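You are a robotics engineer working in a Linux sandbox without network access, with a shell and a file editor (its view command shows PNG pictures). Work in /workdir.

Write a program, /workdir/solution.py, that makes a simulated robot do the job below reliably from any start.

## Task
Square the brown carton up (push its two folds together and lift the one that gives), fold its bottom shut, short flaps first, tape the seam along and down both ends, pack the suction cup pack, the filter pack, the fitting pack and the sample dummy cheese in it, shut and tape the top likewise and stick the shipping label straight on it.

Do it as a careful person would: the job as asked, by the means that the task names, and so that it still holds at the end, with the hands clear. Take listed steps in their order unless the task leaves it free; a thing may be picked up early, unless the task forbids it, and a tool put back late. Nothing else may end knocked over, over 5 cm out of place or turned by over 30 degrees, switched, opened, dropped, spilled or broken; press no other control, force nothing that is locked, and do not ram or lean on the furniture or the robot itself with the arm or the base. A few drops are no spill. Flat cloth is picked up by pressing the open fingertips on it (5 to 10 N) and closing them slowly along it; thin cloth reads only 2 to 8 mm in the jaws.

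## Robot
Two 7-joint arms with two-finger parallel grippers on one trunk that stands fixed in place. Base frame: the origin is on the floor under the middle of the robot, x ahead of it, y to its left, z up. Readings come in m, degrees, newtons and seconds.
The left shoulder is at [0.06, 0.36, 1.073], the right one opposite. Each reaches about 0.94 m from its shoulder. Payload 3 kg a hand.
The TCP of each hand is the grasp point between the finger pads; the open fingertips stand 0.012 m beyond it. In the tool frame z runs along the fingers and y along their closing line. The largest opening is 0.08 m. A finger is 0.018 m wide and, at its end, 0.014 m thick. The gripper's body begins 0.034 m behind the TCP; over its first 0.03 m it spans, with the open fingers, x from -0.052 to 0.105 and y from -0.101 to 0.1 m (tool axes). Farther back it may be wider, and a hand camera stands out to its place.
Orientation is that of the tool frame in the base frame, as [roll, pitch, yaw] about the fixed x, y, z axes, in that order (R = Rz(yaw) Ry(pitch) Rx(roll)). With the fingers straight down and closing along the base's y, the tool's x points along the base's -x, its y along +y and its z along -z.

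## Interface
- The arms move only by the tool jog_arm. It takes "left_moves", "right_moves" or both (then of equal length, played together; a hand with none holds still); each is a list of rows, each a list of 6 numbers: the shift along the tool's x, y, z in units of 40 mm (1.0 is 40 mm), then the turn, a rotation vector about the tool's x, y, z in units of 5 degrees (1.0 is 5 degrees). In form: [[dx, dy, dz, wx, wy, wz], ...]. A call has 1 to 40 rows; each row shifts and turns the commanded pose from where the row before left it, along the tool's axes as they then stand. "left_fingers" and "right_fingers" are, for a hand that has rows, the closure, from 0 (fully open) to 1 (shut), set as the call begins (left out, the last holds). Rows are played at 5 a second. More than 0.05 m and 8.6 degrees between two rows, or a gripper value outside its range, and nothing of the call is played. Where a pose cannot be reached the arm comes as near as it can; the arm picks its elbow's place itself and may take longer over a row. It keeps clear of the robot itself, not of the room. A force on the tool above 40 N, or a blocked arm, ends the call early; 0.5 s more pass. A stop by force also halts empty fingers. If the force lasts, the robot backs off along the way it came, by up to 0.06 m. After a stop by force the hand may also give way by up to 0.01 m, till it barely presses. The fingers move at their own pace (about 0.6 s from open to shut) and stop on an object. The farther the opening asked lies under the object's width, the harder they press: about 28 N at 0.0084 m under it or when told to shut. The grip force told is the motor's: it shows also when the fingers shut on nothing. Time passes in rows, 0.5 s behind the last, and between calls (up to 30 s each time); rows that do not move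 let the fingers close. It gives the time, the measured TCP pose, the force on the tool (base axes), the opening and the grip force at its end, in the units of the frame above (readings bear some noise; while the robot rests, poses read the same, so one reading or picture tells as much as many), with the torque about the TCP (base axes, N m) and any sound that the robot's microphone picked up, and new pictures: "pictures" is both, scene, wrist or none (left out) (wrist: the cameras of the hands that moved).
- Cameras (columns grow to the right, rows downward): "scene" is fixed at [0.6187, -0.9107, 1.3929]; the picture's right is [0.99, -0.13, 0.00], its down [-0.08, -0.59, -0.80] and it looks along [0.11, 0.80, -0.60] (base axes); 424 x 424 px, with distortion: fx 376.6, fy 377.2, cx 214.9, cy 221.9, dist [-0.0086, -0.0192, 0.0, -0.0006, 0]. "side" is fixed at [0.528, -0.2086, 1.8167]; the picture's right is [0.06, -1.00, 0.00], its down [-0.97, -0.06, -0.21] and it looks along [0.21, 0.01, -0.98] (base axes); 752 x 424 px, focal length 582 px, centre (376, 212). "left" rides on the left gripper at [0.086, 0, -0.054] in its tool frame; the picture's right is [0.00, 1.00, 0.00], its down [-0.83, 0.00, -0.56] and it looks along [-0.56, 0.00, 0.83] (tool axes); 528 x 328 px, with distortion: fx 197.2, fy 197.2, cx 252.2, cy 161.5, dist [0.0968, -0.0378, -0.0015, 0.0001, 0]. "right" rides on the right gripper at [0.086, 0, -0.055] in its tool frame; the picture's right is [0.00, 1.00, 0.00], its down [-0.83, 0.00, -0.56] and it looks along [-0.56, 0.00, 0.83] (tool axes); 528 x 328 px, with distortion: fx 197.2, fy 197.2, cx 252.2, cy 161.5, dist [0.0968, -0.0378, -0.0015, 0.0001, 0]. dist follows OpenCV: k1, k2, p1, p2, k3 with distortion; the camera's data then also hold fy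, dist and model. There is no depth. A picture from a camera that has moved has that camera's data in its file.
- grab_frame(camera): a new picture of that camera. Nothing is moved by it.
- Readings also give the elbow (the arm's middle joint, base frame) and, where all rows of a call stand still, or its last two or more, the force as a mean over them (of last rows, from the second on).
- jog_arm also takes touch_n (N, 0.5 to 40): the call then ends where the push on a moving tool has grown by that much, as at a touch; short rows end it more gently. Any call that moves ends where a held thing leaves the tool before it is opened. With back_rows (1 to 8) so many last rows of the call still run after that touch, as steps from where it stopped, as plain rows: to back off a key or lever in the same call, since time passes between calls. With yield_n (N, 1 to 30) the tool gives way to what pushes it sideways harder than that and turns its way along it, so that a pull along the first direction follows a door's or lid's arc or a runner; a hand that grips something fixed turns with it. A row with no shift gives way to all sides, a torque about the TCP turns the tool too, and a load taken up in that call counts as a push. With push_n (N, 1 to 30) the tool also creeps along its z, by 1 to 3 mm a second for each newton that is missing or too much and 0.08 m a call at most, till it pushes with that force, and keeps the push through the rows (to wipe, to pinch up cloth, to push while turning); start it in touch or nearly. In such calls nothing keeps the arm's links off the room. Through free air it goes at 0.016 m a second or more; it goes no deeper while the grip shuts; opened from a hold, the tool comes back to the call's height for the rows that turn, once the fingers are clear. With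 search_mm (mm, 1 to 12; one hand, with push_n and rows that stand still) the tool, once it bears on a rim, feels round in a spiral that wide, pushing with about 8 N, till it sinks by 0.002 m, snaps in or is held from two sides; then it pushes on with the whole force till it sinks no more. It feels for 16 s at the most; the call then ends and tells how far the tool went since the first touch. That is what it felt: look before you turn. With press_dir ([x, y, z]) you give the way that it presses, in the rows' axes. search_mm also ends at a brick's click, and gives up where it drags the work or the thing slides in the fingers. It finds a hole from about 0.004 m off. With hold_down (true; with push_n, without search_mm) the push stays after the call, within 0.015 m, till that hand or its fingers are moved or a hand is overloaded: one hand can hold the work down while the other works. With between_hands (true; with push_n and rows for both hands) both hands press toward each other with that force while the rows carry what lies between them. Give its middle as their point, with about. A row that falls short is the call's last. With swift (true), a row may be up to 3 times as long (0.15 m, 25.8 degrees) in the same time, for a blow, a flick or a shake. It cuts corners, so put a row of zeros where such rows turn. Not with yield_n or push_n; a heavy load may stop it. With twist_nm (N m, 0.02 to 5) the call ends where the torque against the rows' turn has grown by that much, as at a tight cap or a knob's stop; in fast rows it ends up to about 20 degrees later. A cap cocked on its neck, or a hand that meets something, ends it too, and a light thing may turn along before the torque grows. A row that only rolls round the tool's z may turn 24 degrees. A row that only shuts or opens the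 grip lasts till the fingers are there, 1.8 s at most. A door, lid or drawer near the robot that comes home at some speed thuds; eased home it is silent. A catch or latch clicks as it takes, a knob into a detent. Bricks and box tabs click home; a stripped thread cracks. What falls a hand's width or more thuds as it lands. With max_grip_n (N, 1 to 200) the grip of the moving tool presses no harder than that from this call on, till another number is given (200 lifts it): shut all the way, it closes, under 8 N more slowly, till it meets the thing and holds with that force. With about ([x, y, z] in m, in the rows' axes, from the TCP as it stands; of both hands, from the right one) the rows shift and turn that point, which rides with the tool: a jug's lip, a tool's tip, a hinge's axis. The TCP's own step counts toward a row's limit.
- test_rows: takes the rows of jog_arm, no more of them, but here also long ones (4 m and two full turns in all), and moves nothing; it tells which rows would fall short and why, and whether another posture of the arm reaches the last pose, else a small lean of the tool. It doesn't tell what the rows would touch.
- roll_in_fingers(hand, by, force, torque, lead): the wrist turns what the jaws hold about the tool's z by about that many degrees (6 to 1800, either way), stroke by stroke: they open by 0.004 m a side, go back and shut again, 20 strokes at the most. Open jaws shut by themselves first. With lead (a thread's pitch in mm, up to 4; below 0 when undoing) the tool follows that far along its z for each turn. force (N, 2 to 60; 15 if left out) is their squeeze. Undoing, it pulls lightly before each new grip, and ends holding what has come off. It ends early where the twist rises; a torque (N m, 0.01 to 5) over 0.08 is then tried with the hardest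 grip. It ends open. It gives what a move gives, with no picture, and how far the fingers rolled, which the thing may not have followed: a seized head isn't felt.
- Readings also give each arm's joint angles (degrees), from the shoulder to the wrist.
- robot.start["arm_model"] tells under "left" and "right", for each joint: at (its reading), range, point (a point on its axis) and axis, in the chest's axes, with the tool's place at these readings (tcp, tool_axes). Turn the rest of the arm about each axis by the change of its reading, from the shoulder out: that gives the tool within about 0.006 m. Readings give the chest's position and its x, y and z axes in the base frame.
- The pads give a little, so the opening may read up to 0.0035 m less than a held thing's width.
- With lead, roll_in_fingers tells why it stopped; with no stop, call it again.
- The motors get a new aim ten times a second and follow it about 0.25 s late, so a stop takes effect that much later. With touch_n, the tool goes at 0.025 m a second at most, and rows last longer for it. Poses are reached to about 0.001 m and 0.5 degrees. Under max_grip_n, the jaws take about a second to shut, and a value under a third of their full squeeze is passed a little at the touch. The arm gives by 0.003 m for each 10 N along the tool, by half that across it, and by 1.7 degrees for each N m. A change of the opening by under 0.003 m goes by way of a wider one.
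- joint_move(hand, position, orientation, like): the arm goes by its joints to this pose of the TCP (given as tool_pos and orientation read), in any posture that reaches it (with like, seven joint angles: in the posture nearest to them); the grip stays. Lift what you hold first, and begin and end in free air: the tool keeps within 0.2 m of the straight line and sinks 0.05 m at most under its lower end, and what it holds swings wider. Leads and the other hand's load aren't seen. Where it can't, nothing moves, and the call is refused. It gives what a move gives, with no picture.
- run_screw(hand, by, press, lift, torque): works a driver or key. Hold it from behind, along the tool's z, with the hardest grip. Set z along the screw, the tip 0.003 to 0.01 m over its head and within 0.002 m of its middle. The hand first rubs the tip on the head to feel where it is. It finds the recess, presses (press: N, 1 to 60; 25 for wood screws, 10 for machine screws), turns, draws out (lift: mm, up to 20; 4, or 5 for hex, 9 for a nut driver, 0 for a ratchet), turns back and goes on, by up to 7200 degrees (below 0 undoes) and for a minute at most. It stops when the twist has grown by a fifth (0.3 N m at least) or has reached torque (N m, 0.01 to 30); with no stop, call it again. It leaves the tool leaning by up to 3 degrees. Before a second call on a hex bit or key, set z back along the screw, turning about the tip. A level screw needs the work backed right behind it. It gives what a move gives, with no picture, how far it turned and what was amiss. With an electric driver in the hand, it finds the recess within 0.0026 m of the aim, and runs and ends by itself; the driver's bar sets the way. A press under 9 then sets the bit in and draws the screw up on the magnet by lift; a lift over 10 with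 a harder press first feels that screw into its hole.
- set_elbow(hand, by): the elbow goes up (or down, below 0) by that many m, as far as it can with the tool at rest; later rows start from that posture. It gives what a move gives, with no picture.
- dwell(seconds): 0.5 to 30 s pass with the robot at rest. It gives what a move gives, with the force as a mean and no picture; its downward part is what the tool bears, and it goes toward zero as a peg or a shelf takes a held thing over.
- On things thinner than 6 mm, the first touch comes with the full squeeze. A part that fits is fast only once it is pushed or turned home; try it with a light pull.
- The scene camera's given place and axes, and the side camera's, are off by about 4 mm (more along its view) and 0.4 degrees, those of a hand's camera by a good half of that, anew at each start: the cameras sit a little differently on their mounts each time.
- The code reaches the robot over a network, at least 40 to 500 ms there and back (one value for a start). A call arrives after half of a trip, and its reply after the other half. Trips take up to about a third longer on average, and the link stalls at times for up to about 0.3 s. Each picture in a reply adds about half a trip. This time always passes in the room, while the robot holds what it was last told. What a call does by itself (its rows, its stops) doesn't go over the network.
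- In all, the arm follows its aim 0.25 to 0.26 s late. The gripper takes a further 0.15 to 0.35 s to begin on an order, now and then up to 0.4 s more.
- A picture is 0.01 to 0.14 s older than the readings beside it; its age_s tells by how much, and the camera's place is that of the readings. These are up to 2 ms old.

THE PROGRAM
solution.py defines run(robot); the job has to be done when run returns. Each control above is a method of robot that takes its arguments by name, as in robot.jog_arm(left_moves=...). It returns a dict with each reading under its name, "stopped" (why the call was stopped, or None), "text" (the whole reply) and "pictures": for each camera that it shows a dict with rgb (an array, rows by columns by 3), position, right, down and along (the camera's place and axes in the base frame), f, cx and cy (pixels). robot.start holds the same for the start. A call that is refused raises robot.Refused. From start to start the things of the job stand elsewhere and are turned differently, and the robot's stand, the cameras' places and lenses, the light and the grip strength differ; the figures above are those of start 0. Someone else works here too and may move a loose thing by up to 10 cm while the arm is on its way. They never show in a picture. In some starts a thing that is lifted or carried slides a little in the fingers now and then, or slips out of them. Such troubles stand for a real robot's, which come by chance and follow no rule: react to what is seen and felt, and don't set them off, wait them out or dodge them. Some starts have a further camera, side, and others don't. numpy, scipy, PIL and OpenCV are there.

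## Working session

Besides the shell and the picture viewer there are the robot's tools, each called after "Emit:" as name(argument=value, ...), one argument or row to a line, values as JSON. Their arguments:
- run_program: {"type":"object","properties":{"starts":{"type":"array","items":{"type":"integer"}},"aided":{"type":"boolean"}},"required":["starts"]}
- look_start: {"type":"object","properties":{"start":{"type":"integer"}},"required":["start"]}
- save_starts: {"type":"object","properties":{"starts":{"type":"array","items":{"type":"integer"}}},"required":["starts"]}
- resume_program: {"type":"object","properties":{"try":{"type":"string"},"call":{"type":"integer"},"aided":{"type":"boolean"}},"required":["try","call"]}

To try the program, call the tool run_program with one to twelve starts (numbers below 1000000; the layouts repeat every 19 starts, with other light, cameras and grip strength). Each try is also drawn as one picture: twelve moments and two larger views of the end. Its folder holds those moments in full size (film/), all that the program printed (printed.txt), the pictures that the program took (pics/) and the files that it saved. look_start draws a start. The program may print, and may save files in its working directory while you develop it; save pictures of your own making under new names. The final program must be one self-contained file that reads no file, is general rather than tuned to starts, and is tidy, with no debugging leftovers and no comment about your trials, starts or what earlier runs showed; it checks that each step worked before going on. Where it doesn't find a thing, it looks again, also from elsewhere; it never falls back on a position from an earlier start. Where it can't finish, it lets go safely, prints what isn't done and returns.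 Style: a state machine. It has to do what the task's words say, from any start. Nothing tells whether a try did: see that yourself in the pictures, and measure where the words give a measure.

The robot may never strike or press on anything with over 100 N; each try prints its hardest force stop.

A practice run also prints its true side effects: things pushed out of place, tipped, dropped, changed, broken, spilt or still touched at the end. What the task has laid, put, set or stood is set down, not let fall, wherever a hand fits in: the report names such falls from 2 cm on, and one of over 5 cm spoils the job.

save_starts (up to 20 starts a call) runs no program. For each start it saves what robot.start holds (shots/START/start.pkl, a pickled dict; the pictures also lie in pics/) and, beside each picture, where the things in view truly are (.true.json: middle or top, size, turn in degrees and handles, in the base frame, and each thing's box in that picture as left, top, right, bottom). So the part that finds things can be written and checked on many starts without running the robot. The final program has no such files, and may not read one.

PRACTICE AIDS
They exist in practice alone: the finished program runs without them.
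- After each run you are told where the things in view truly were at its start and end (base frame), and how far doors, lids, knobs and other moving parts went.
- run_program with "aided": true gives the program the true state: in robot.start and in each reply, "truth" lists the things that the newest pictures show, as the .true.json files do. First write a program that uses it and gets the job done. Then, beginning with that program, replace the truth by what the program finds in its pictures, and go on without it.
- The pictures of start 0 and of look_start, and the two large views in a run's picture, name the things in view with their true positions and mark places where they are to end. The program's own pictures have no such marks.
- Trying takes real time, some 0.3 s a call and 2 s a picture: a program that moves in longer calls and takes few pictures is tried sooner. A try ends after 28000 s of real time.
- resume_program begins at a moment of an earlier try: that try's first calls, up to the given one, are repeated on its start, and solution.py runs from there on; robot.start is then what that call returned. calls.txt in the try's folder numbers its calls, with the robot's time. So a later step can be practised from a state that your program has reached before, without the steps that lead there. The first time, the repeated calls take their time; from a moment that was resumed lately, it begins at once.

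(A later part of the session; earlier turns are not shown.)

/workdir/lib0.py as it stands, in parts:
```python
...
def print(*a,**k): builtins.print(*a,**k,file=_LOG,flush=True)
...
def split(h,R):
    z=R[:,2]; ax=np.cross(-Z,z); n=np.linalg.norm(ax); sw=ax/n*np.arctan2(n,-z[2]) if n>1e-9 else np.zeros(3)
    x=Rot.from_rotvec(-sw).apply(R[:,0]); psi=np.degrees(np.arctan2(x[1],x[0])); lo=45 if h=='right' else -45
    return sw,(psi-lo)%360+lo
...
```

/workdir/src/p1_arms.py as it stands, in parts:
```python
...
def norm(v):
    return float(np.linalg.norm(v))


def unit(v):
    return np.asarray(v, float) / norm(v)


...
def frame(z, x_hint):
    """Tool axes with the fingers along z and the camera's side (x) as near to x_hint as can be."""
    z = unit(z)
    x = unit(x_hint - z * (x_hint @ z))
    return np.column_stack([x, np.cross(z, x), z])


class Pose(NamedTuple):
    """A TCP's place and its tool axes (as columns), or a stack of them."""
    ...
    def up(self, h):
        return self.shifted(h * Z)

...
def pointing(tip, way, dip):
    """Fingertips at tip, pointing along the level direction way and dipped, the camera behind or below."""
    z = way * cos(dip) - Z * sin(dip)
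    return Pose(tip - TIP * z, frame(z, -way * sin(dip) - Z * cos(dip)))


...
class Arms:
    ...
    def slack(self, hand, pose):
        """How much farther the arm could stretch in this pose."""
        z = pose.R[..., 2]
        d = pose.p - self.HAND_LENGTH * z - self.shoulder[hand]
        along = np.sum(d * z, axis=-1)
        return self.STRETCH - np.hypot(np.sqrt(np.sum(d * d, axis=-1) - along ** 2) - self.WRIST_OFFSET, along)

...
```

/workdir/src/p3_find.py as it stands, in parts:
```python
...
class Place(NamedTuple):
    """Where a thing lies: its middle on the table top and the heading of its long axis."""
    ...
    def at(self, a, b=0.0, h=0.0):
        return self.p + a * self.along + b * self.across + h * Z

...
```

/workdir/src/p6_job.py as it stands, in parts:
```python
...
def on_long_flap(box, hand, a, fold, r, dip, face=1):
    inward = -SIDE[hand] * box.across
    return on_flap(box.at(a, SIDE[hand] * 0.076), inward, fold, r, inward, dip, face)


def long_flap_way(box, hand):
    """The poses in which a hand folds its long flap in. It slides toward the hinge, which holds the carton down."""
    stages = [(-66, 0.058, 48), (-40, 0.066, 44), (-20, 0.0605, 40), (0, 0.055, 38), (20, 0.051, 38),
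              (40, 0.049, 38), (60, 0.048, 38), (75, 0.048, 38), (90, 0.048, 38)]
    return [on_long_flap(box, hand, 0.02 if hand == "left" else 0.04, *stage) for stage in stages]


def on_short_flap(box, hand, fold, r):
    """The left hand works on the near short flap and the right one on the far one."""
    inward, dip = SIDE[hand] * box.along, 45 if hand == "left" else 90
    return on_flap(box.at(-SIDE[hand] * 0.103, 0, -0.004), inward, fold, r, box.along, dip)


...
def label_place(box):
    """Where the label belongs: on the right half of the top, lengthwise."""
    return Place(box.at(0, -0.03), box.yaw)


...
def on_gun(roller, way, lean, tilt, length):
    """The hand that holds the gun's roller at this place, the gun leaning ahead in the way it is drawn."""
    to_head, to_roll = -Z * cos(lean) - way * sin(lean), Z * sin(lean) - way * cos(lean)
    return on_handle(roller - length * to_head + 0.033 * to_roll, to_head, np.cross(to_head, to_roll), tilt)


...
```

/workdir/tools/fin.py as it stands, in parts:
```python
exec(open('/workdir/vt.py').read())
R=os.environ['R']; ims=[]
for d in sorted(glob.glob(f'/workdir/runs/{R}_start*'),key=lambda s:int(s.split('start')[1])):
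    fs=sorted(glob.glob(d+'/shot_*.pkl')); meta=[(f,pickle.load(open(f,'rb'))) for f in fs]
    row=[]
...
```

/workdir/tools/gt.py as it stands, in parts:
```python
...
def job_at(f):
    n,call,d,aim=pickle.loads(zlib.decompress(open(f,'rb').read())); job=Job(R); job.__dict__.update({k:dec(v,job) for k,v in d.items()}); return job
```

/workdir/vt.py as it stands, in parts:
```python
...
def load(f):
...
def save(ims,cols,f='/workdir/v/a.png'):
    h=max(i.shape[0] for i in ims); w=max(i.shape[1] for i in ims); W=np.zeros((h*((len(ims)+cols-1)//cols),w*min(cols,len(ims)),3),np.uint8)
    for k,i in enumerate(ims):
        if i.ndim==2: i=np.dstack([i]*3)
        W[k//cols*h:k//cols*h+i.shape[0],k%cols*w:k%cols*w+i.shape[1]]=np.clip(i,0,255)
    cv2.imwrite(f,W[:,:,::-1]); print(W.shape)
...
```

```bash
cd /workdir && rm -f v/a.png && python3 - <<'EOF'
import cv2,numpy as np
d='runs/066_start145/pics/'
ims=[cv2.imread(d+n+'.png') for n in ('436_left','447_right','449_right','460_right')]
cv2.imwrite('v/a.png',np.vstack([np.hstack(ims[:2]),np.hstack(ims[2:])]))
EOF
grep -n -B1 -A22 '^def label_\|^LABEL' src/p3_find.py | sed -n 1,60p; sed -n 356,375p src/p5_plan.py; awk '/STATE take_label/,/STATE press_label/' runs/067_start145/log.txt | cut -c1-150
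```

```text
224-FLAT_CARTON = Pattern(0.011, 0.21, (-170, -10, 4), 0.98, draw_flat_carton)
225:LABEL = Pattern(0.075, 0.09, (-80, 80, 8), 0.5, draw_label_on_feeder)
226:LABEL_END = Pattern(0.008, 0.065, (-32, 32, 4), 0.33, draw_label_end)
227-STUCK_LABEL = Pattern(0.003, 0.085, (-90, 84, 6), 0.35, draw_label)
228-HUB = Pattern(0.056, 0.055, (0, 0, 1), 0.45, draw_hub)
229-HANDLE = Pattern(0.04, 0.09, (-60, 60, 6), 0.4, draw_handle)
230-
231-
232-def find_gun(shots, centre, half):
233-    """The tape gun: the middle of its handle and the heading from there to its head."""
234-    hub = HUB.find(shots, centre, half)
235-    handle = hub and HANDLE.find(shots, hub.p - 0.11 * X, (0.06, 0.11))
236-    if not handle or abs(norm(hub.p - handle.p) - 0.13) > 0.025:
237-        return None
238-    gun = Place(hub.p, azimuth(hub.p - handle.p) - 12)
239-    return Place(gun.at(-0.128, -0.027), gun.yaw, hub.score)
240-
241-
242-class GunModel:
243-    """Coloured spots on the tape gun. Its axes start in the roll's middle: toward the head, the roll and the hub."""
244-
245-    KINDS = ("orange", "blue", "plain")
246-    HANDLE, ROLLER = np.array([-0.128, -0.027, 0.0]), np.array([0.107, -0.06, 0.0])
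247-    # The ways in which it can rest: the tilt of its hub's axis, and the range of its turn about that axis.
248-    RESTS = ((0, 0, 0), (177, 0, 0), *((90, k, k + 90) for k in range(0, 360, 90)))

    def label_grip(self, hand):
        """The pose that pinches the label's overhanging edge from the front."""
        way = self.label.along
        return Pose(self.label.at(-0.054, 0, 0.084), frame(way * cos(38) - Z * sin(38), SIDE[hand] * self.label.across))

    def label_plan(self, box, spare):
        """The hand that fetches the label, and where the shut carton must stand so that both hands get at it."""
        for shift in np.arange(0, 0.34, 0.02):
            moved = Place(box.p + shift * Y, box.yaw)
            solid = block(moved, (-0.11, 0.11), (-0.08, 0.08), box.p[2] + 0.003)
            for hand in HANDS:
                pose, presser = self.label_grip(hand), OTHER[hand]
                way = stack([pose, pose.shifted(-0.04 * self.label.along), pose.up(0.06)])
                if (self.arms.slack(hand, way).min() > 0.003 and solid.gap(hand_points(way, 0.04)).min() > 0.008
                        and self.arms.slack(presser, on_label(label_place(moved), presser, 0.042, 0.025)) > spare):
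                    return hand, moved
        raise Setback("no hand can get at the label")
STATE take_label_top call 389 t=937 13:06:12
# 390 travel:1349 t=944 R[0.667 -0.599 1.083] F[-0.5 -0.2 0.1] w0.0797 g0 q[-13 29 -10 74 -1 91 -22]
# 391 travel:1349 t=947 L[0.713 0.024 0.959] F[0.1 -0.6 -1.0] w0.0798 g0 q[9 58 34 49 -21 91 34]
# 392 look left ['take_label', 'look_from']
    find shipping label at 0.869 -0.027 yaw -5 score 0.76
# 393 travel:1349 t=952 L[0.780 -0.021 0.828] F[0.6 -0.4 0.3] w0.0396 g0 q[14 58 17 76 -107 24 18]
# 394 reach_in:1373 t=954 L[0.815 -0.021 0.820] F[-0.2 -0.1 0.2] w0.0396 g0 q[14 66 18 65 -101 23 9]
# 395 take_label:2206 t=956 L[0.814 -0.021 0.820] F[-2.7 0.8 0.1] w0.0095 g1 q[14 65 18 66 -101 23 9]
# 396 take_label:2207 t=958 L[0.819 -0.022 0.839] F[-0.3 -0.6 0.3] w0.0093 g0 q[14 64 19 66 -99 24 6]
# 397 take_label:2208 t=959 L[0.819 -0.022 0.839] F[-0.1 -0.1 1.1] w0.0004 g37 q[14 64 19 66 -99 24 6]
# 398 take_label:2209 t=962 L[0.776 -0.018 0.894] F[0.4 -0.2 0.1] w0.0004 g36 q[13 50 19 82 -100 25 11]
STATE lay_label_top call 398 t=962 13:06:21
# 399 travel:1349 t=966 L[0.640 -0.263 0.902] F[0.3 0.2 -1.3] w0.0004 g36 q[37 63 28 58 -80 55 2]
# 400 lay_label:2229 t=967 L[0.639 -0.263 0.874] F[-1.0 -0.2 0.4] w0.0004 g37 q[38 66 27 57 -80 54 4]
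# 401 travel:1349 t=973 R[0.762 -0.259 0.914] F[0.9 0.3 -0.2] w0.0797 g0 q[-7 52 24 64 -16 83 -166]
# 402 look right ['g', 'lay_label']
    find label end at 0.720 -0.259 yaw 4 score 0.52
STATE pin_label_top call 402 t=973 13:06:31
# 403 pin_label:2249 t=975 R[0.737 -0.260 0.875] F[-0.2 0.3 0.3] w0.0315 g0 q[-9 49 24 76 -16 74 -165]
# 404 pin_label:2250 t=978 R[0.737 -0.261 0.854] F[0.0 -0.3 0.8] w0.0315 g0 q[-9 50 24 77 -17 72 -165] STOP touch
# 405 pin_label:2252 t=979 R[0.737 -0.261 0.854] F[-2.1 -0.2 8.2] w0.0314 g0 q[-9 50 24 77 -17 72 -165]
# 406 pin_label:2253 t=981 L[0.639 -0.263 0.874] F[-1.3 0.0 0.1] w0.0120 g0 q[38 66 27 57 -80 54 5]
# 407 pin_label:2254 t=983 L[0.600 -0.264 0.873] F[-0.7 -0.3 1.2] w0.0120 g0 q[38 60 26 67 -81 54 11]
# 408 pin_label:2255 t=986 L[0.581 -0.017 0.905] F[0.1 -0.3 -0.3] w0.0120 g0 q[18 25 21 118 -95 33 29]
# 409 travel:1349 t=990 L[0.663 0.182 1.084] F[0.6 -0.4 -0.4] w0.0120 g0 q[-2 25 22 81 -4 89 20]
# 410 pin_label:2258 t=991 R[0.737 -0.262 0.891] F[0.0 0.0 -0.7] w0.0315 g0 q[-10 47 25 76 -16 75 -165]
STATE press_label_top call 410 t=991 13:06:44
```

View /workdir/v/a.png

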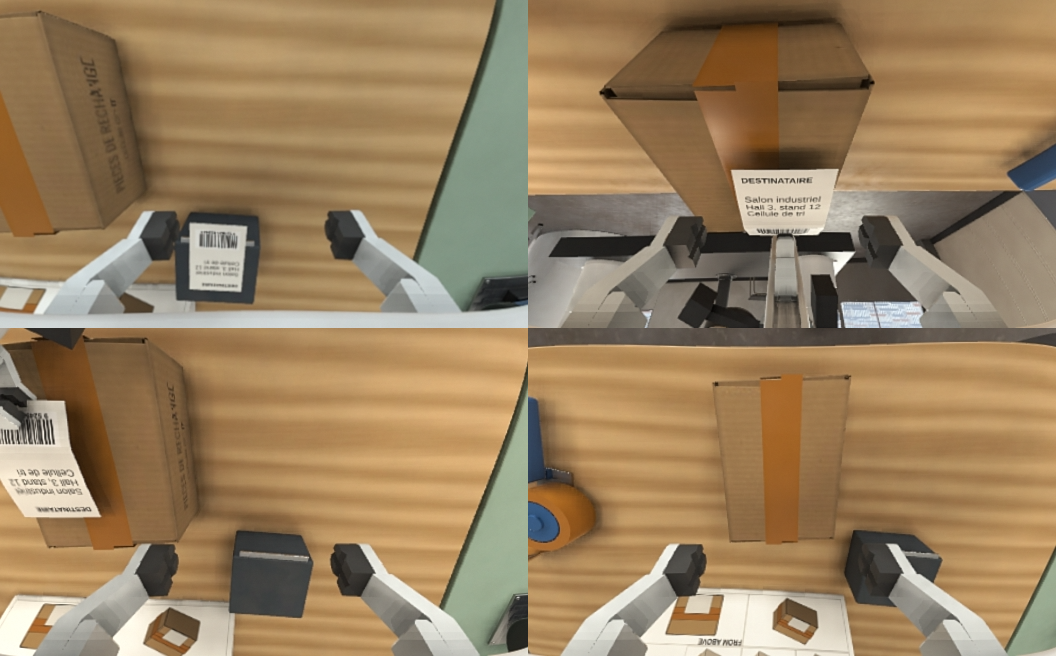

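```bash
cd /workdir && cat runs/066_start145/pics/447_right.json | tr -d ' \n' | cut -c1-600; echo; cat vt.py | head -30; grep -n -A13 '^def draw_label' src/p3_find.py; sed -n 1,75p src/p3_find.py | sed -n 28,75p
```

```text
{"position":[0.8619,-0.2526,0.9448],"right":[-0.0055,-1.0,0.0048],"down":[-0.6511,0.0072,0.759],"along":[-0.759,0.0011,-0.6511],"f":197.2,"cx":252.2,"cy":161.5,"fy":197.2,"dist":[0.0968,-0.0378,-0.0015,0.0001,0],"model":"radial","age_s":0.052}

import glob,pickle,json,os
for f in ('p1_arms','p2_shot','p3_find','p4_box'):
    if os.path.exists(f'/workdir/src/{f}.py'): exec(open(f'/workdir/src/{f}.py').read())
np.set_printoptions(precision=3, suppress=True, linewidth=200)
def truth(s):
    d={}
    for f in sorted(glob.glob(f'/workdir/shots/{s}/pics/*.true.json')):
        for x in json.load(open(f))['things']: d[x['name']]=x
    return d
def starts(): return sorted(int(x) for x in os.listdir('/workdir/shots'))
def alltruth():
    T={}
    for s in starts(): T.setdefault(s%19,{}).update(truth(s))
    return T
def startshots(s,cal=True):
    D=pickle.load(open(f'/workdir/shots/{s}/start.pkl','rb')); d=D['pictures']; out=[]
    for h in HANDS:
        tool=Pose(np.array(D[h+'_tool_pos']),Rotation.from_euler('xyz',D[h+'_orientation'],degrees=True).as_matrix())
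        S=Shot(d[h],tool); S=Shot(d[h],tool,S.find_mount(S) if cal else (0,0,0)); out.append(S.balance(S.wood(.74)))
    return out
def load(f):
    p=pickle.load(open(f,'rb')); p['rgb']=cv2.imdecode(p['rgb'],1)
    if 'tool' in p: tool=Pose(*p['tool'])
    else:
        R=np.array([p[k] for k in('right','down','along')]).T@Shot.AXES; tool=Pose(np.array(p['position'])-R@Shot.PLACE,R)
    S=Shot(p,tool,p.get('mount',(0,0,0)))
    if 'mount' not in p: S=Shot(p,tool,S.find_mount(S))
    S.truth=p['truth']; S.caller=p['caller']; S.name=f; S.tool=tool; S.extra=p.get('extra')
    return S.balance(p['wood'] if 'wood' in p else S.wood(.74))
def gridpts(c,yaw,hx,hy,res):
194:def draw_label(s):
195-    paper = s.box(0.057, 0.038)
196-    margin, around = paper - s.box(0.049, 0.032), s.box(0.065, 0.046) - paper
197-    return [("white", 0.2, paper), ("white", 0.5, margin), ("white", -0.6, around)]
198-
199-
200:def draw_label_on_feeder(s):
201-    return draw_label(s) + [("black", 0.3, s.box(0.047, 0.052, 0.02) - s.box(0.047, 0.04, 0.02))]
202-
203-
204:def draw_label_end(s):
205-    paper = s.box(0.028, 0.038)
206-    margin, around = paper - s.box(0.028, 0.031, -0.007), s.box(0.032, 0.046, 0.004) - paper
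207-    return [("white", 0.2, paper), ("white", 0.5, margin), ("white", -0.6, around)]
208-
209-
210-def draw_hub(s):
211-    hub, roll = s.disc(0.037), s.disc(0.053) - s.disc(0.039)
212-    return [("blue", 0.55, hub), ("blue", -0.5, roll), ("orange", 0.45, roll)]
213-
214-
215-def draw_handle(s):
216-    handle = s.box(0.058, 0.012)
217-    return [("blue", 1.0, handle), ("blue", -0.8, s.box(0.07, 0.03, -0.012) - s.box(0.06, 0.012, -0.002))]
class Stencil:
    """Draws soft-edged shapes, in a thing's own axes, on a level grid."""

    def __init__(self, reach, pitch, yaw):
        grid = level_grid((0, 0, 0), (reach, reach), pitch)
        self.a, self.b, self.pitch = grid @ heading(yaw), grid @ heading(yaw + 90), pitch

    def box(self, half_a, half_b, a=0.0, b=0.0):
        inside = [np.clip(0.5 + (half - np.abs(d)) / self.pitch, 0, 1) for half, d in
                  ((half_a, self.a - a), (half_b, self.b - b))]
        return inside[0] * inside[1]

    def disc(self, radius):
        return np.clip(0.5 + (radius - np.hypot(self.a, self.b)) / self.pitch, 0, 1)


class Pattern(NamedTuple):
    """How a thing looks from above: draw gives (kind of pixel, weight, shape) for its parts."""
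    height: float
    reach: float
    yaws: tuple
    least: float
    draw: object

    def _best(self, shot, centre, half, pitch, yaws):
        rim = round(self.reach / pitch) * pitch
        half = [round(h / pitch) * pitch for h in half]
        grid, views, scores = level_grid(centre + self.height * Z, np.add(half, rim), pitch), {}, []
        for yaw in yaws:
            kernels = {}
            for kind, weight, shape in self.draw(Stencil(self.reach, pitch, yaw)):
                kernels[kind] = kernels.get(kind, 0) + weight * shape / shape.sum()
            for kind in kernels.keys() - views.keys():
                views[kind] = shot.sample(shot.map(kind), grid)
            score = sum(cv2.matchTemplate(views[kind], kernel.astype(np.float32), cv2.TM_CCORR)
                        for kind, kernel in kernels.items())
            _, top, _, (column, row) = cv2.minMaxLoc(score)
            scores.append(Place(centre + (column * pitch - half[0]) * X + (row * pitch - half[1]) * Y, yaw, top))
        return max(scores, key=lambda place: place.score)

    def find(self, shots, centre, half, yaws=None):
        """The best match in these pictures within half (x, y) of centre, or None."""
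        first, last, step = yaws or self.yaws
        coarse = [(self._best(shot, centre, half, 0.003, np.arange(first, last + 1e-6, step)), shot) for shot in shots]
        place, shot = max(coarse, key=lambda pair: pair[0].score)
        spread = np.linspace(-step, step, 13) if last > first else [0]
        place = self._best(shot, place.p, (0.007, 0.007), 0.001, place.yaw + np.array(spread))
        return place if place.score >= self.least else None
```

```bash
cd /workdir && rm -f v/a.png && cat > /tmp/x.py <<'EOF'
exec(open('/workdir/vt.py').read())
def ray(n,u,v):
    c=json.load(open(f'/workdir/runs/066_start145/pics/{n}.json')); K=np.array([[c['f'],0,c['cx']],[0,c['fy'],c['cy']],[0,0,1]])
    x,y=cv2.undistortPoints(np.array([[[u,v]]],float),K,np.array(c['dist'],float))[0,0]
    return np.array(c['position']),unit(np.array(c['right'])*x+np.array(c['down'])*y+np.array(c['along']))
def tri(a,b):
    (p,d),(q,e)=ray('447_right',*a),ray('449_right',*b); t=np.linalg.lstsq(np.array([d,-e]).T,q-p,rcond=None)[0]; return (p+t[0]*d+q+t[1]*e)/2, norm(p+t[0]*d-q-t[1]*e)
print('free left',tri((731-528,170),(101,517-328))); print('free right',tri((839-528,169),(24,516-328))); print('kink left',tri((743-528,228),(70,447-328)))
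ims=[]
for d in sorted(glob.glob('/workdir/runs/06[57]_start*')):
    fs=[f for f in sorted(glob.glob(d+'/shot_*.pkl'))[-12:] if pickle.load(open(f,'rb')).get('extra',{}).get('state')=='lay_label_top']
    if fs:
        im=cv2.imdecode(pickle.load(open(fs[0],'rb'))['rgb'],1)[80:290,150:360].copy(); cv2.putText(im,d[-3:]+' %d'%len(fs),(2,14),0,.5,(255,255,255),1); ims.append(im)
ims.append(cv2.imread('/workdir/runs/066_start145/pics/447_right.png')[80:290,150:360,::-1])
save(ims,5)
EOF
python3 - < /tmp/x.py; grep -h 'find label end' runs/06[57]_start*/log.txt | tr '\n' ';'
```

```text
free left (array([ 0.75 , -0.217,  0.857]), 0.00056078420369396)
free right (array([ 0.749, -0.295,  0.856]), 0.00011134453612288038)
kink left (array([ 0.675, -0.216,  0.869]), 0.00028558072726672613)
(630, 1050, 3)
    find label end at 0.724 -0.246 yaw -1 score 0.52;    find label end at 0.712 -0.236 yaw 1 score 0.55;    find label end at 0.721 -0.241 yaw -1 score 0.48;    find label end at 0.719 -0.240 yaw -1 score 0.50;    find label end at 0.722 -0.237 yaw 1 score 0.54;    find label end at 0.721 -0.237 yaw 1 score 0.54;    find label end at 0.720 -0.237 yaw 3 score 0.50;    find label end at 0.724 -0.240 yaw 1 score 0.54;    find label end at 0.724 -0.242 yaw 1 score 0.53;    find label end at 0.725 -0.239 yaw -1 score 0.51;    find label end at 0.716 -0.236 yaw 1 score 0.51;    find label end at 0.724 -0.242 yaw -1 score 0.53;    find label end at 0.720 -0.259 yaw 4 score 0.52;
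```

View /workdir/v/a.png

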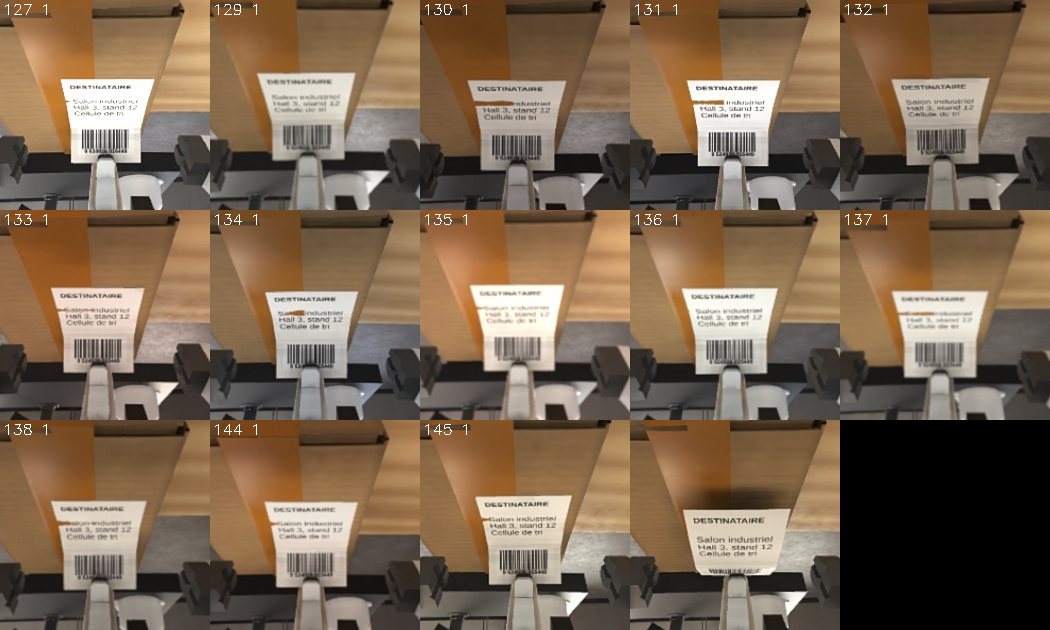

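```bash
cd /workdir && rm -f v/a.png && ls runs/066_start145/film && cat > /tmp/x.py <<'EOF'
import cv2,numpy as np,glob
a=cv2.imread('/workdir/runs/066_start145/pics/449_right.png')[20:200,0:130]
f=cv2.imread(sorted(glob.glob('/workdir/runs/066_start145/film/*'))[-1]); print(f.shape)
b=f[0:90,110:230]
c=cv2.imread('/workdir/runs/066_start145/pics/447_right.png')[190:280,200:310]
cv2.imwrite('/workdir/v/a.png',np.hstack([cv2.resize(a,None,fx=2.5,fy=2.5,interpolation=cv2.INTER_CUBIC),cv2.resize(b,None,fx=5,fy=5,interpolation=cv2.INTER_CUBIC),cv2.resize(c,None,fx=5,fy=5,interpolation=cv2.INTER_CUBIC)]))
EOF
python3 - < /tmp/x.py; for f in runs/06[57]_start*/log.txt; do grep -A4 -B0 'reach_in' $f | tail -5 | grep 'take_label\|reach_in' | sed 's/.*[LR]\[\S* \S* \(\S*\)\] F\(\[[^]]*\]\) w\(\S*\).*/\1 \2 \3/' | tr '\n' '|'; echo; done
```

```text
00_0s.png
01_44s.png
02_72s.png
03_113s.png
04_173s.png
05_251s.png
06_319s.png
07_447s.png
08_625s.png
09_815s.png
10_903s.png
11_1030s.png
(400, 640, 3)
0.821 [0.0 0.2 -0.2] 0.0401|0.822 [-2.6 -0.9 -0.2] 0.0101|0.838 [0.2 -0.2 -0.2] 0.0100|0.839 [2.9 0.9 2.2] 0.0005|0.896 [0.2 0.0 -0.7] 0.0005|
0.767 [-0.1 -0.2 0.2] 0.0654|
0.824 [-1.0 0.4 0.6] 0.0399|0.824 [-0.4 -0.7 0.7] 0.0099|0.837 [0.7 -0.6 0.1] 0.0099|0.840 [3.2 -0.8 3.4] 0.0002|0.894 [0.0 0.3 -0.2] 0.0002|
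0.819 [1.4 -1.1 -0.5] 0.0402|0.820 [-3.8 2.0 0.6] 0.0101|0.840 [-0.4 -0.5 0.7] 0.0100|0.840 [0.0 0.1 -0.4] 0.0001|0.893 [-0.7 1.0 -0.4] 0.0001|
0.824 [0.2 1.1 -0.1] 0.0401|0.824 [-0.9 -0.7 0.3] 0.0098|0.838 [0.0 0.3 -0.3] 0.0098|0.839 [8.1 -1.0 -0.5] 0.0002|0.895 [-0.3 0.1 -0.5] 0.0002|
0.824 [0.3 0.4 -0.9] 0.0402|0.823 [0.3 0.0 -0.2] 0.0098|0.837 [-0.3 -0.4 -0.4] 0.0098|0.840 [2.8 1.4 2.2] 0.0004|0.895 [-0.1 -0.4 -0.5] 0.0002|
0.825 [-0.5 0.1 0.6] 0.0401|0.824 [-3.2 -1.0 -0.3] 0.0103|0.838 [-0.4 0.1 0.7] 0.0096|0.838 [2.1 -2.0 2.0] 0.0003|0.891 [-0.5 -0.5 0.2] 0.0003|
0.822 [0.1 0.4 -1.4] 0.0398|0.823 [-2.0 -1.4 -0.4] 0.0100|0.837 [-0.5 0.6 -0.2] 0.0094|0.838 [0.0 -0.3 -0.4] 0.0002|0.894 [0.3 -0.3 0.3] 0.0002|
0.824 [0.1 -1.2 -0.8] 0.0399|0.824 [0.4 0.0 -0.4] 0.0090|0.838 [-0.4 -0.3 0.4] 0.0090|0.840 [2.2 -0.4 2.7] 0.0004|0.894 [-0.1 -0.7 -0.4] 0.0004|
0.825 [0.4 -0.2 1.7] 0.0398|0.825 [0.3 -0.9 0.1] 0.0093|0.837 [-0.1 -0.8 -0.5] 0.0094|0.839 [1.7 0.5 4.0] 0.0000|0.894 [0.4 0.3 0.1] 0.0000|
0.826 [-0.2 0.6 -0.8] 0.0401|0.826 [-0.2 0.4 -0.6] 0.0098|0.839 [0.2 0.5 -0.9] 0.0098|0.841 [1.0 1.2 3.1] 0.0001|0.893 [0.8 0.2 -1.1] 0.0001|
0.820 [0.0 -0.2 0.6] 0.0399|0.820 [-4.4 0.5 0.6] 0.0104|0.839 [-0.2 0.5 0.1] 0.0099|0.838 [-0.7 0.4 0.7] 0.0005|0.895 [0.5 0.3 -1.3] 0.0005|
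0.771 [-0.4 -0.6 0.3] 0.0660|
0.822 [0.8 0.6 0.0] 0.0397|0.822 [-4.6 -0.3 0.8] 0.0095|0.837 [-0.7 -0.8 0.0] 0.0090|0.839 [1.4 -0.5 2.3] 0.0000|0.894 [0.3 1.1 0.2] 0.0000|
0.820 [-0.2 -0.1 0.2] 0.0396|0.820 [-2.7 0.8 0.1] 0.0095|0.839 [-0.3 -0.6 0.3] 0.0093|0.839 [-0.1 -0.1 1.1] 0.0004|0.894 [0.4 -0.2 0.1] 0.0004|
```

View /workdir/v/a.png

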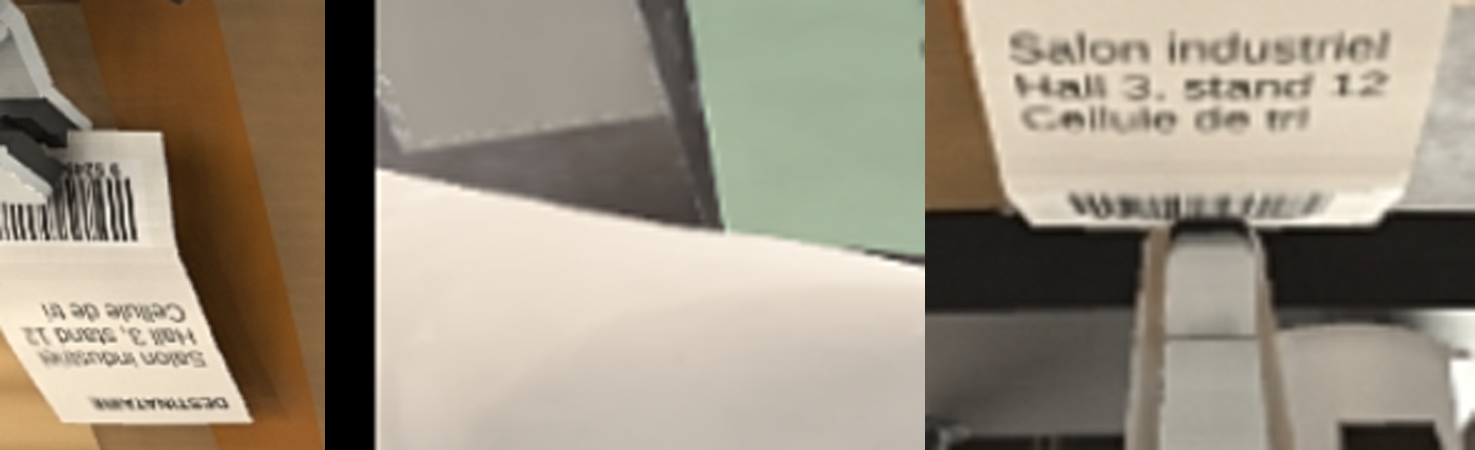

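```bash
cd /workdir
sed -n 526,561p src/p6_job.py; sed -n 941,976p src/p6_job.py; cat /tmp/gt.py; for s in 067_start139 067_start144 067_start145; do grep -h 'roller .* tilt' runs/$s/log.txt | awk '{printf "%.0f ",$4}'; echo; done; grep -h 'roller .* tilt' runs/06[35]*/log.txt | awk '{printf "%.0f\n",$4}' | sort -n | uniq -c | tr '\n' ' '; ls runs/067_start139 | grep state | tr '\n' ' ' | cut -c1-1500
```

```text
    def true_up(self):
        """Pinches both long flaps and shears the standing carton till it stays square, at its spot."""
        arms, spot = self.arms, self.spot
        self.see_box()
        box, shear = self.box, self.skew
        if abs(shear) < 3.5 and norm((box.p - spot.p)[:2]) < 0.012 and abs(box.yaw) < 4:
            self.done("square the carton up")
            return self.spread_flaps
        if self.tries["true_up"] > 7:
            raise Setback("the carton doesn't stay square")

        def pinches(place, skew, lift=0.0):
            half = self.WIDTH / 2 * heading(place.yaw + 90 + skew)
            left = pointing(place.at(-0.076, 0, 0.05 + lift) + half, place.along, 66)
            return left, pointing(place.at(0.08, 0, 0.05 + lift) - half, -place.along, 92)

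        def sheared(skew, lift=0.005):
            return pinches(Place(at_height(spot.p, box.p[2]) - self.WIDTH / 2 * max(sin(skew), 0) * X, 0.0), skew, lift)

        left, right = pinches(box, shear)
        self.travel(left=arms.within_reach("left", left.up(0.045)), right=right.up(0.045), lf=0.55, rf=0.55)
        self.reach_in(left=left, right=right, force=3)
        arms.move(left=[left] * 4, right=[right] * 4, lf=1, rf=1)
        for hand in HANDS:
            self.check_card(hand)
        beyond = 44 if shear < -9 else np.clip(-3 * shear, -12, 16) if abs(shear) > 3 else 0
        arms.move(*zip(pinches(box, shear, 0.005), *map(sheared, np.linspace(shear, beyond, 9))), step=0.01, turn=3)
        arms.wait(12)
        arms.move(*zip(*map(sheared, np.linspace(beyond, 1, 7)), sheared(1, -0.001)), step=0.01, turn=3)
        arms.move(*([pose] * 4 for pose in sheared(1, -0.001)), lf=0.65, rf=0.65)
        arms.move(*(arms.within_reach(hand, pose) for hand, pose in zip(HANDS, sheared(1, 0.05))), step=0.015)
        self.box, self.skew = Place(at_height(spot.p, box.p[2]), 0.0), 0.0
        return self.true_up

    # ------------------------------------------------------------ shutting the flaps

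    def squeeze(self, dip):
        """Brings both hands against the carton's long walls, and gives half the span at which they hold it."""
        arms, box = self.arms, self.box
        self.travel(**{hand: on_wall(box, hand, 0.097, dip) for hand in HANDS}, lf=0, rf=0)
        if not arms.move(*(on_wall(box, hand, 0.07, dip) for hand in HANDS), touch_n=5, step=0.004):
            raise Setback("the carton is not between the hands")
        spans = [SIDE[hand] * (arms.pose(hand).p - on_wall(box, hand, 0, dip).p) @ box.across for hand in HANDS]
        if abs(np.mean(spans) - 0.079) > 0.005:
            raise Setback("the hands are not on the carton's walls")
        return np.mean(spans) - 0.0025

    def turn_over(self):
        """Lifts the carton between both hands, turns it end over end and sets it on its taped bottom."""
        arms, box = self.arms, self.box

        def both(half, dip, roll=0.0, lift=0.0, homeward=0.0):
            place = Place(box.p + homeward * at_height(self.spot.p - box.p, 0), (1 - homeward) * box.yaw)
            return [on_wall(place, hand, half, dip, roll).up(lift) for hand in HANDS]

        half, drop = self.squeeze(40), self.RIM[False] - self.RIM[True] - 0.004
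        way = [both(half, 40)] * 2 + [both(half, 40 - 40 * f, 0, 0.1 * f) for f in np.linspace(0.1, 1, 10)]
        way += [both(half, 0, roll, 0.1, roll / 180) for roll in range(15, 181, 15)]
        way += [both(half, -32 * f, 180, 0.1 - (0.085 + drop) * f, 1) for f in np.linspace(0.1, 1, 10)]
        arms.move(*zip(*way), step=0.02, turn=6)
        if (arms.force("left") - arms.force("right")) @ box.across < 2.5:
            raise Setback("the carton has slipped from between the hands")
        arms.move(*both(half, -32, 180, -drop - 0.012, 1), touch_n=2, step=0.003)
        self.flaps, self.skew, self.upright = "up", 0.0, True
        arms.move(*([arms.aim[hand].shifted(SIDE[hand] * d * Y) for d in (0.02, 0.04)] for hand in HANDS))
        self.cruise = self.table + 0.24
        self.box = Place(self.spot.at(0, 0, self.RIM[True]), 0.0)
        self.stand_by(*HANDS)
        return self.see_again

    # ------------------------------------------------------------ packing

import os,sys
os.chdir('/tmp')
src=''.join(open(f'/workdir/src/{f}.py').read() for f in ('p1_arms','p2_shot','p3_find','p4_box','p5_plan','p6_job','dev0'))
exec(src)
import zlib,glob
d1=open('/workdir/src/dev1.py').read(); exec(d1[d1.index('def dec'):d1.index('def run')])
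class R: start=pickle.load(open('/workdir/shots/0/start.pkl','rb'))
def job_at(f):
    n,call,d,aim=pickle.loads(zlib.decompress(open(f,'rb').read())); job=Job(R); job.__dict__.update({k:dec(v,job) for k,v in d.items()}); return job
41 40 
41 24 22 41 24 22 
41 24 22 41 24 21 
      1 20      12 21      14 22       2 23      24 24       3 25       1 32       2 35       1 37       3 38       4 39       3 40      45 41       1 42 state_000_survey.pkl state_013_clear_room.pkl state_025_clear_room.pkl state_034_clear_room.pkl state_043_clear_room.pkl state_043_lay_straight.pkl state_051_lay_straight.pkl state_053_square_up.pkl state_059_stand_up.pkl state_067_true_up.pkl state_078_true_up.pkl state_081_spread_flaps.pkl state_085_fold_short_flaps.pkl state_097_fold_left_flap.pkl state_103_fold_right_flap.pkl state_107_hold_flaps.pkl state_111_see_seam.pkl state_113_take_gun.pkl state_119_aim_gun.pkl state_125_tape_far_half.pkl state_139_shift_hold.pkl state_142_tape_near_half.pkl state_148_cut_tape.pkl state_158_cut_tape.pkl state_170_return_gun.pkl state_171_return_gun.pkl state_175_fetch_gun.pkl state_194_fetch_gun.pkl state_206_take_gun.pkl state_212_return_gun.pkl state_218_check_tape.pkl state_226_turn_over.pkl state_233_see_again_top.pkl state_235_spread_flaps_top.pkl state_239_pack_top.pkl state_251_check_packed_top.pkl state_253_pack_top.pkl state_265_check_packed_top.pkl state_267_pack_top.pkl state_276_check_packed_top.pkl state_278_pack_top.pkl state_287_check_packed_top.pkl state_289_pack_top.pkl state_298_check_packed_top.pkl state_300_pack_top.pkl state_309_check_packed_top.pkl state_311_pack_top.pkl state_320_check_packed_top.pkl state_322_pack_top.pkl state_331_check_packed_top.pkl state_333_pack_top.pkl state_342_check_packed_top.pkl state_344_pack_top.pkl state_353_check_packed_top.pkl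 state_355_pack_top.pkl 
```

```bash
cd /workdir && cat > /tmp/x.py <<'EOF'
exec(open('/tmp/gt.py').read())
seen={}
for f in sorted(glob.glob('/workdir/runs/06[357]_start*/state_*_spread_flaps.pkl')+glob.glob('/workdir/runs/058_start*/state_*_spread_flaps.pkl')):
    s=int(f.split('start')[1].split('/')[0]); 
    try: job=job_at(f)
    except Exception as e: continue
    seen.setdefault(s%19,[]).append('%d (%.3f %.3f)'%(s,*job.spot.p[:2])); seen[s%19].insert(0,'label %.2f %.2f %.0f edge %.2f'%(*job.site.label.p[:2],job.site.label.yaw,job.site.edge)) if len(seen[s%19])==1 else 0
for k in sorted(seen): print(k,*seen[k][:3])
arms=job.arms
for x,y in ((.695,-.21),(.68,-.25),(.695,-.25),(.70,-.25),(.695,-.265),(.70,-.265)):
  for rim in (.912,.838):
    box=Place(np.array([x,y,rim]),0.0); L=lambda ps: '%.3f'%min(arms.slack('left',p) for p in ps)
    sp=[on_long_flap(box,'left',-0.015,fold,0.058,dip,-1) for fold,dip in ((20,60),(-10,62),(-40,66),(-65,72),(-90,80),(-112,85))]
    lab=label_place(box); lay=Pose(lab.at(-0.052,0,0.036),frame(box.along-Z,box.across))
    print(x,y,rim,'spread',L(sp),'short',L([on_short_flap(box,'left',*s) for s in [(-15,.052),(35,.045),(85,.036),(118,.032)]]),'long',L(long_flap_way(box,'left')),'straddle',L([pointing(box.at(-0.082,.022*k,0.006+.085*k),box.along,60) for k in (0,1)]),'beside',L([pointing(box.at(0,0.058,0.004),-box.across,55)]),'true',L([pointing(box.at(-0.076,.0765,.055),box.along,66)]),'lay',L([lay,lay.up(.03)]),
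      'wrist',['%.3f'%(arms.STRETCH-max(arms.slack('right',on_gun(box.at(a,0,h),-box.along,l,t,.235)) for a,h,l in ((-.127,-.011,55),(-.112,-.048,61)))) for t in (22,30,41)])
EOF
python3 - < /tmp/x.py; grep -h -B12 'STATE tape_far_half call' runs/067_start139/log.txt | grep -v look| cut -c1-140;  grep -h 'rollerplace' runs/067_start139/log.txt | tr '\n' ' '; echo; for s in 144 145; do grep -h 'rollerplace' runs/067_start$s/log.txt | tr '\n' ' '; echo; done
```

```text
0 label 0.87 0.02 3 edge 0.53 114 (0.695 -0.210) 133 (0.695 -0.210)
1 label 0.90 0.05 31 edge 0.53 115 (0.695 -0.210) 134 (0.695 -0.210)
2 label 0.87 0.12 0 edge 0.53 116 (0.695 -0.210) 135 (0.695 -0.210)
3 label 0.87 0.07 1 edge 0.53 117 (0.695 -0.210) 136 (0.695 -0.210)
4 label 0.92 0.11 0 edge 0.58 118 (0.695 -0.210) 137 (0.695 -0.210)
5 label 0.82 0.05 27 edge 0.57 119 (0.695 -0.215) 138 (0.695 -0.210)
6 label 0.82 -0.05 -4 edge 0.53 120 (0.680 -0.250) 139 (0.680 -0.250)
7 label 0.89 0.15 -24 edge 0.53 121 (0.695 -0.210)
8 label 0.85 0.05 -8 edge 0.51 103 (0.695 -0.210) 122 (0.695 -0.210)
9 label 0.91 0.15 -24 edge 0.53 104 (0.695 -0.190) 123 (0.690 -0.190)
10 label 0.92 -0.10 39 edge 0.56 105 (0.690 -0.220) 124 (0.690 -0.220)
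11 label 0.89 0.09 -3 edge 0.53 106 (0.695 -0.210) 125 (0.695 -0.210)
12 label 0.87 -0.03 -5 edge 0.51 107 (0.695 -0.225) 126 (0.695 -0.225)
13 label 0.90 0.20 17 edge 0.53 108 (0.695 -0.210) 127 (0.695 -0.210)
14 label 0.92 0.07 -8 edge 0.53 109 (0.695 -0.210)
15 label 0.90 0.05 -15 edge 0.53 110 (0.695 -0.210) 129 (0.695 -0.210)
16 label 0.87 0.13 -11 edge 0.52 111 (0.695 -0.210) 130 (0.695 -0.210)
17 label 0.92 0.10 8 edge 0.53 112 (0.695 -0.210) 131 (0.695 -0.210)
18 label 0.87 0.07 0 edge 0.53 113 (0.695 -0.210) 132 (0.695 -0.210)
0.695 -0.21 0.912 spread 0.050 short 0.089 long 0.041 straddle 0.074 beside 0.053 true 0.111 lay 0.051 wrist ['0.208', '0.188', '0.171']
0.695 -0.21 0.838 spread 0.051 short 0.080 long 0.033 straddle 0.071 beside 0.050 true 0.116 lay 0.046 wrist ['0.214', '0.194', '0.176']
0.68 -0.25 0.912 spread 0.039 short 0.066 long 0.032 straddle 0.051 beside 0.044 true 0.092 lay 0.027 wrist ['0.200', '0.176', '0.151']
0.68 -0.25 0.838 spread 0.039 short 0.058 long 0.024 straddle 0.049 beside 0.040 true 0.097 lay 0.023 wrist ['0.206', '0.182', '0.157']
0.695 -0.25 0.912 spread 0.027 short 0.057 long 0.019 straddle 0.043 beside 0.031 true 0.082 lay 0.018 wrist ['0.215', '0.190', '0.166']
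0.695 -0.25 0.838 spread 0.027 short 0.049 long 0.011 straddle 0.040 beside 0.027 true 0.087 lay 0.015 wrist ['0.220', '0.197', '0.172']
0.7 -0.25 0.912 spread 0.023 short 0.054 long 0.015 straddle 0.040 beside 0.027 true 0.079 lay 0.016 wrist ['0.220', '0.195', '0.171']
0.7 -0.25 0.838 spread 0.023 short 0.046 long 0.007 straddle 0.037 beside 0.023 true 0.083 lay 0.012 wrist ['0.225', '0.202', '0.177']
0.695 -0.265 0.912 spread 0.018 short 0.045 long 0.011 straddle 0.031 beside 0.023 true 0.071 lay 0.006 wrist ['0.219', '0.194', '0.166']
0.695 -0.265 0.838 spread 0.018 short 0.037 long 0.003 straddle 0.028 beside 0.019 true 0.075 lay 0.003 wrist ['0.225', '0.200', '0.173']
0.7 -0.265 0.912 spread 0.014 short 0.042 long 0.007 straddle 0.028 beside 0.019 true 0.068 lay 0.003 wrist ['0.224', '0.198', '0.171']
0.7 -0.265 0.838 spread 0.014 short 0.034 long -0.001 straddle 0.025 beside 0.015 true 0.072 lay -0.000 wrist ['0.229', '0.205', '0.178']
# 118 take_gun:1825 t=336 R[0.735 -0.760 0.769] F[-0.5 -0.7 -0.2] w0.0219 g27 q[-31 60 0 76 26 28 -55]
# 119 take_gun:1828 t=339 R[0.734 -0.759 0.880] F[-0.1 0.4 -2.9] w0.0217 g27 q[-30 47 -2 82 24 35 -51]
STATE aim_gun call 119 t=339 13:00:41
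# 120 aim_gun:1874 t=347 R[0.801 -0.250 1.154] F[0.2 -0.1 -3.8] w0.0217 g27 q[-8 32 8 72 48 74 70]
    roller -0.0035 tilt 41.0 None
# 122 aim_gun:1880 t=349 R[0.802 -0.251 1.154] F[0.3 0.2 -4.1] w0.0217 g27 q[-8 32 8 71 48 74 70]
    roller 0.0015 tilt 40.04050130002015 None
# 124 aim_gun:1885 t=352 R[0.830 -0.251 1.075] F[-0.2 0.1 -3.5] w0.0217 g27 q[-7 46 7 59 46 78 75]
# 125 roller_touch:1865 t=354 R[0.813 -0.250 1.076] F[1.3 -0.3 -4.0] w0.0217 g27 q[-7 40 7 68 47 76 72] STOP touch
    rollerplace 0.1195 -0.0475
STATE tape_far_half call 125 t=354 13:00:53
    rollerplace 0.1195 -0.0475     rollerplace 0.1205 -0.0475     rollerplace 0.0996 0.0155     rollerplace -0.1192 -0.0057     rollerplace -0.1192 -0.0057     rollerplace -0.1097 -0.0274     rollerplace -0.1097 -0.0274 
    rollerplace 0.1197 -0.0468     rollerplace 0.1205 -0.0468     rollerplace 0.1005 0.0135     rollerplace -0.1210 -0.0141     rollerplace -0.1210 -0.0141     rollerplace 0.1202 -0.0433     rollerplace 0.1205 -0.0433     rollerplace 0.0991 0.0121     rollerplace -0.1219 -0.0134     rollerplace -0.1219 -0.0134 
    rollerplace 0.1223 -0.0482     rollerplace 0.1205 -0.0482     rollerplace 0.1014 0.0149     rollerplace -0.1228 -0.0160     rollerplace -0.1228 -0.0160     rollerplace 0.1209 -0.0436     rollerplace 0.1205 -0.0436     rollerplace 0.1009 0.0157     rollerplace -0.1222 -0.0141     rollerplace -0.1222 -0.0141 
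```

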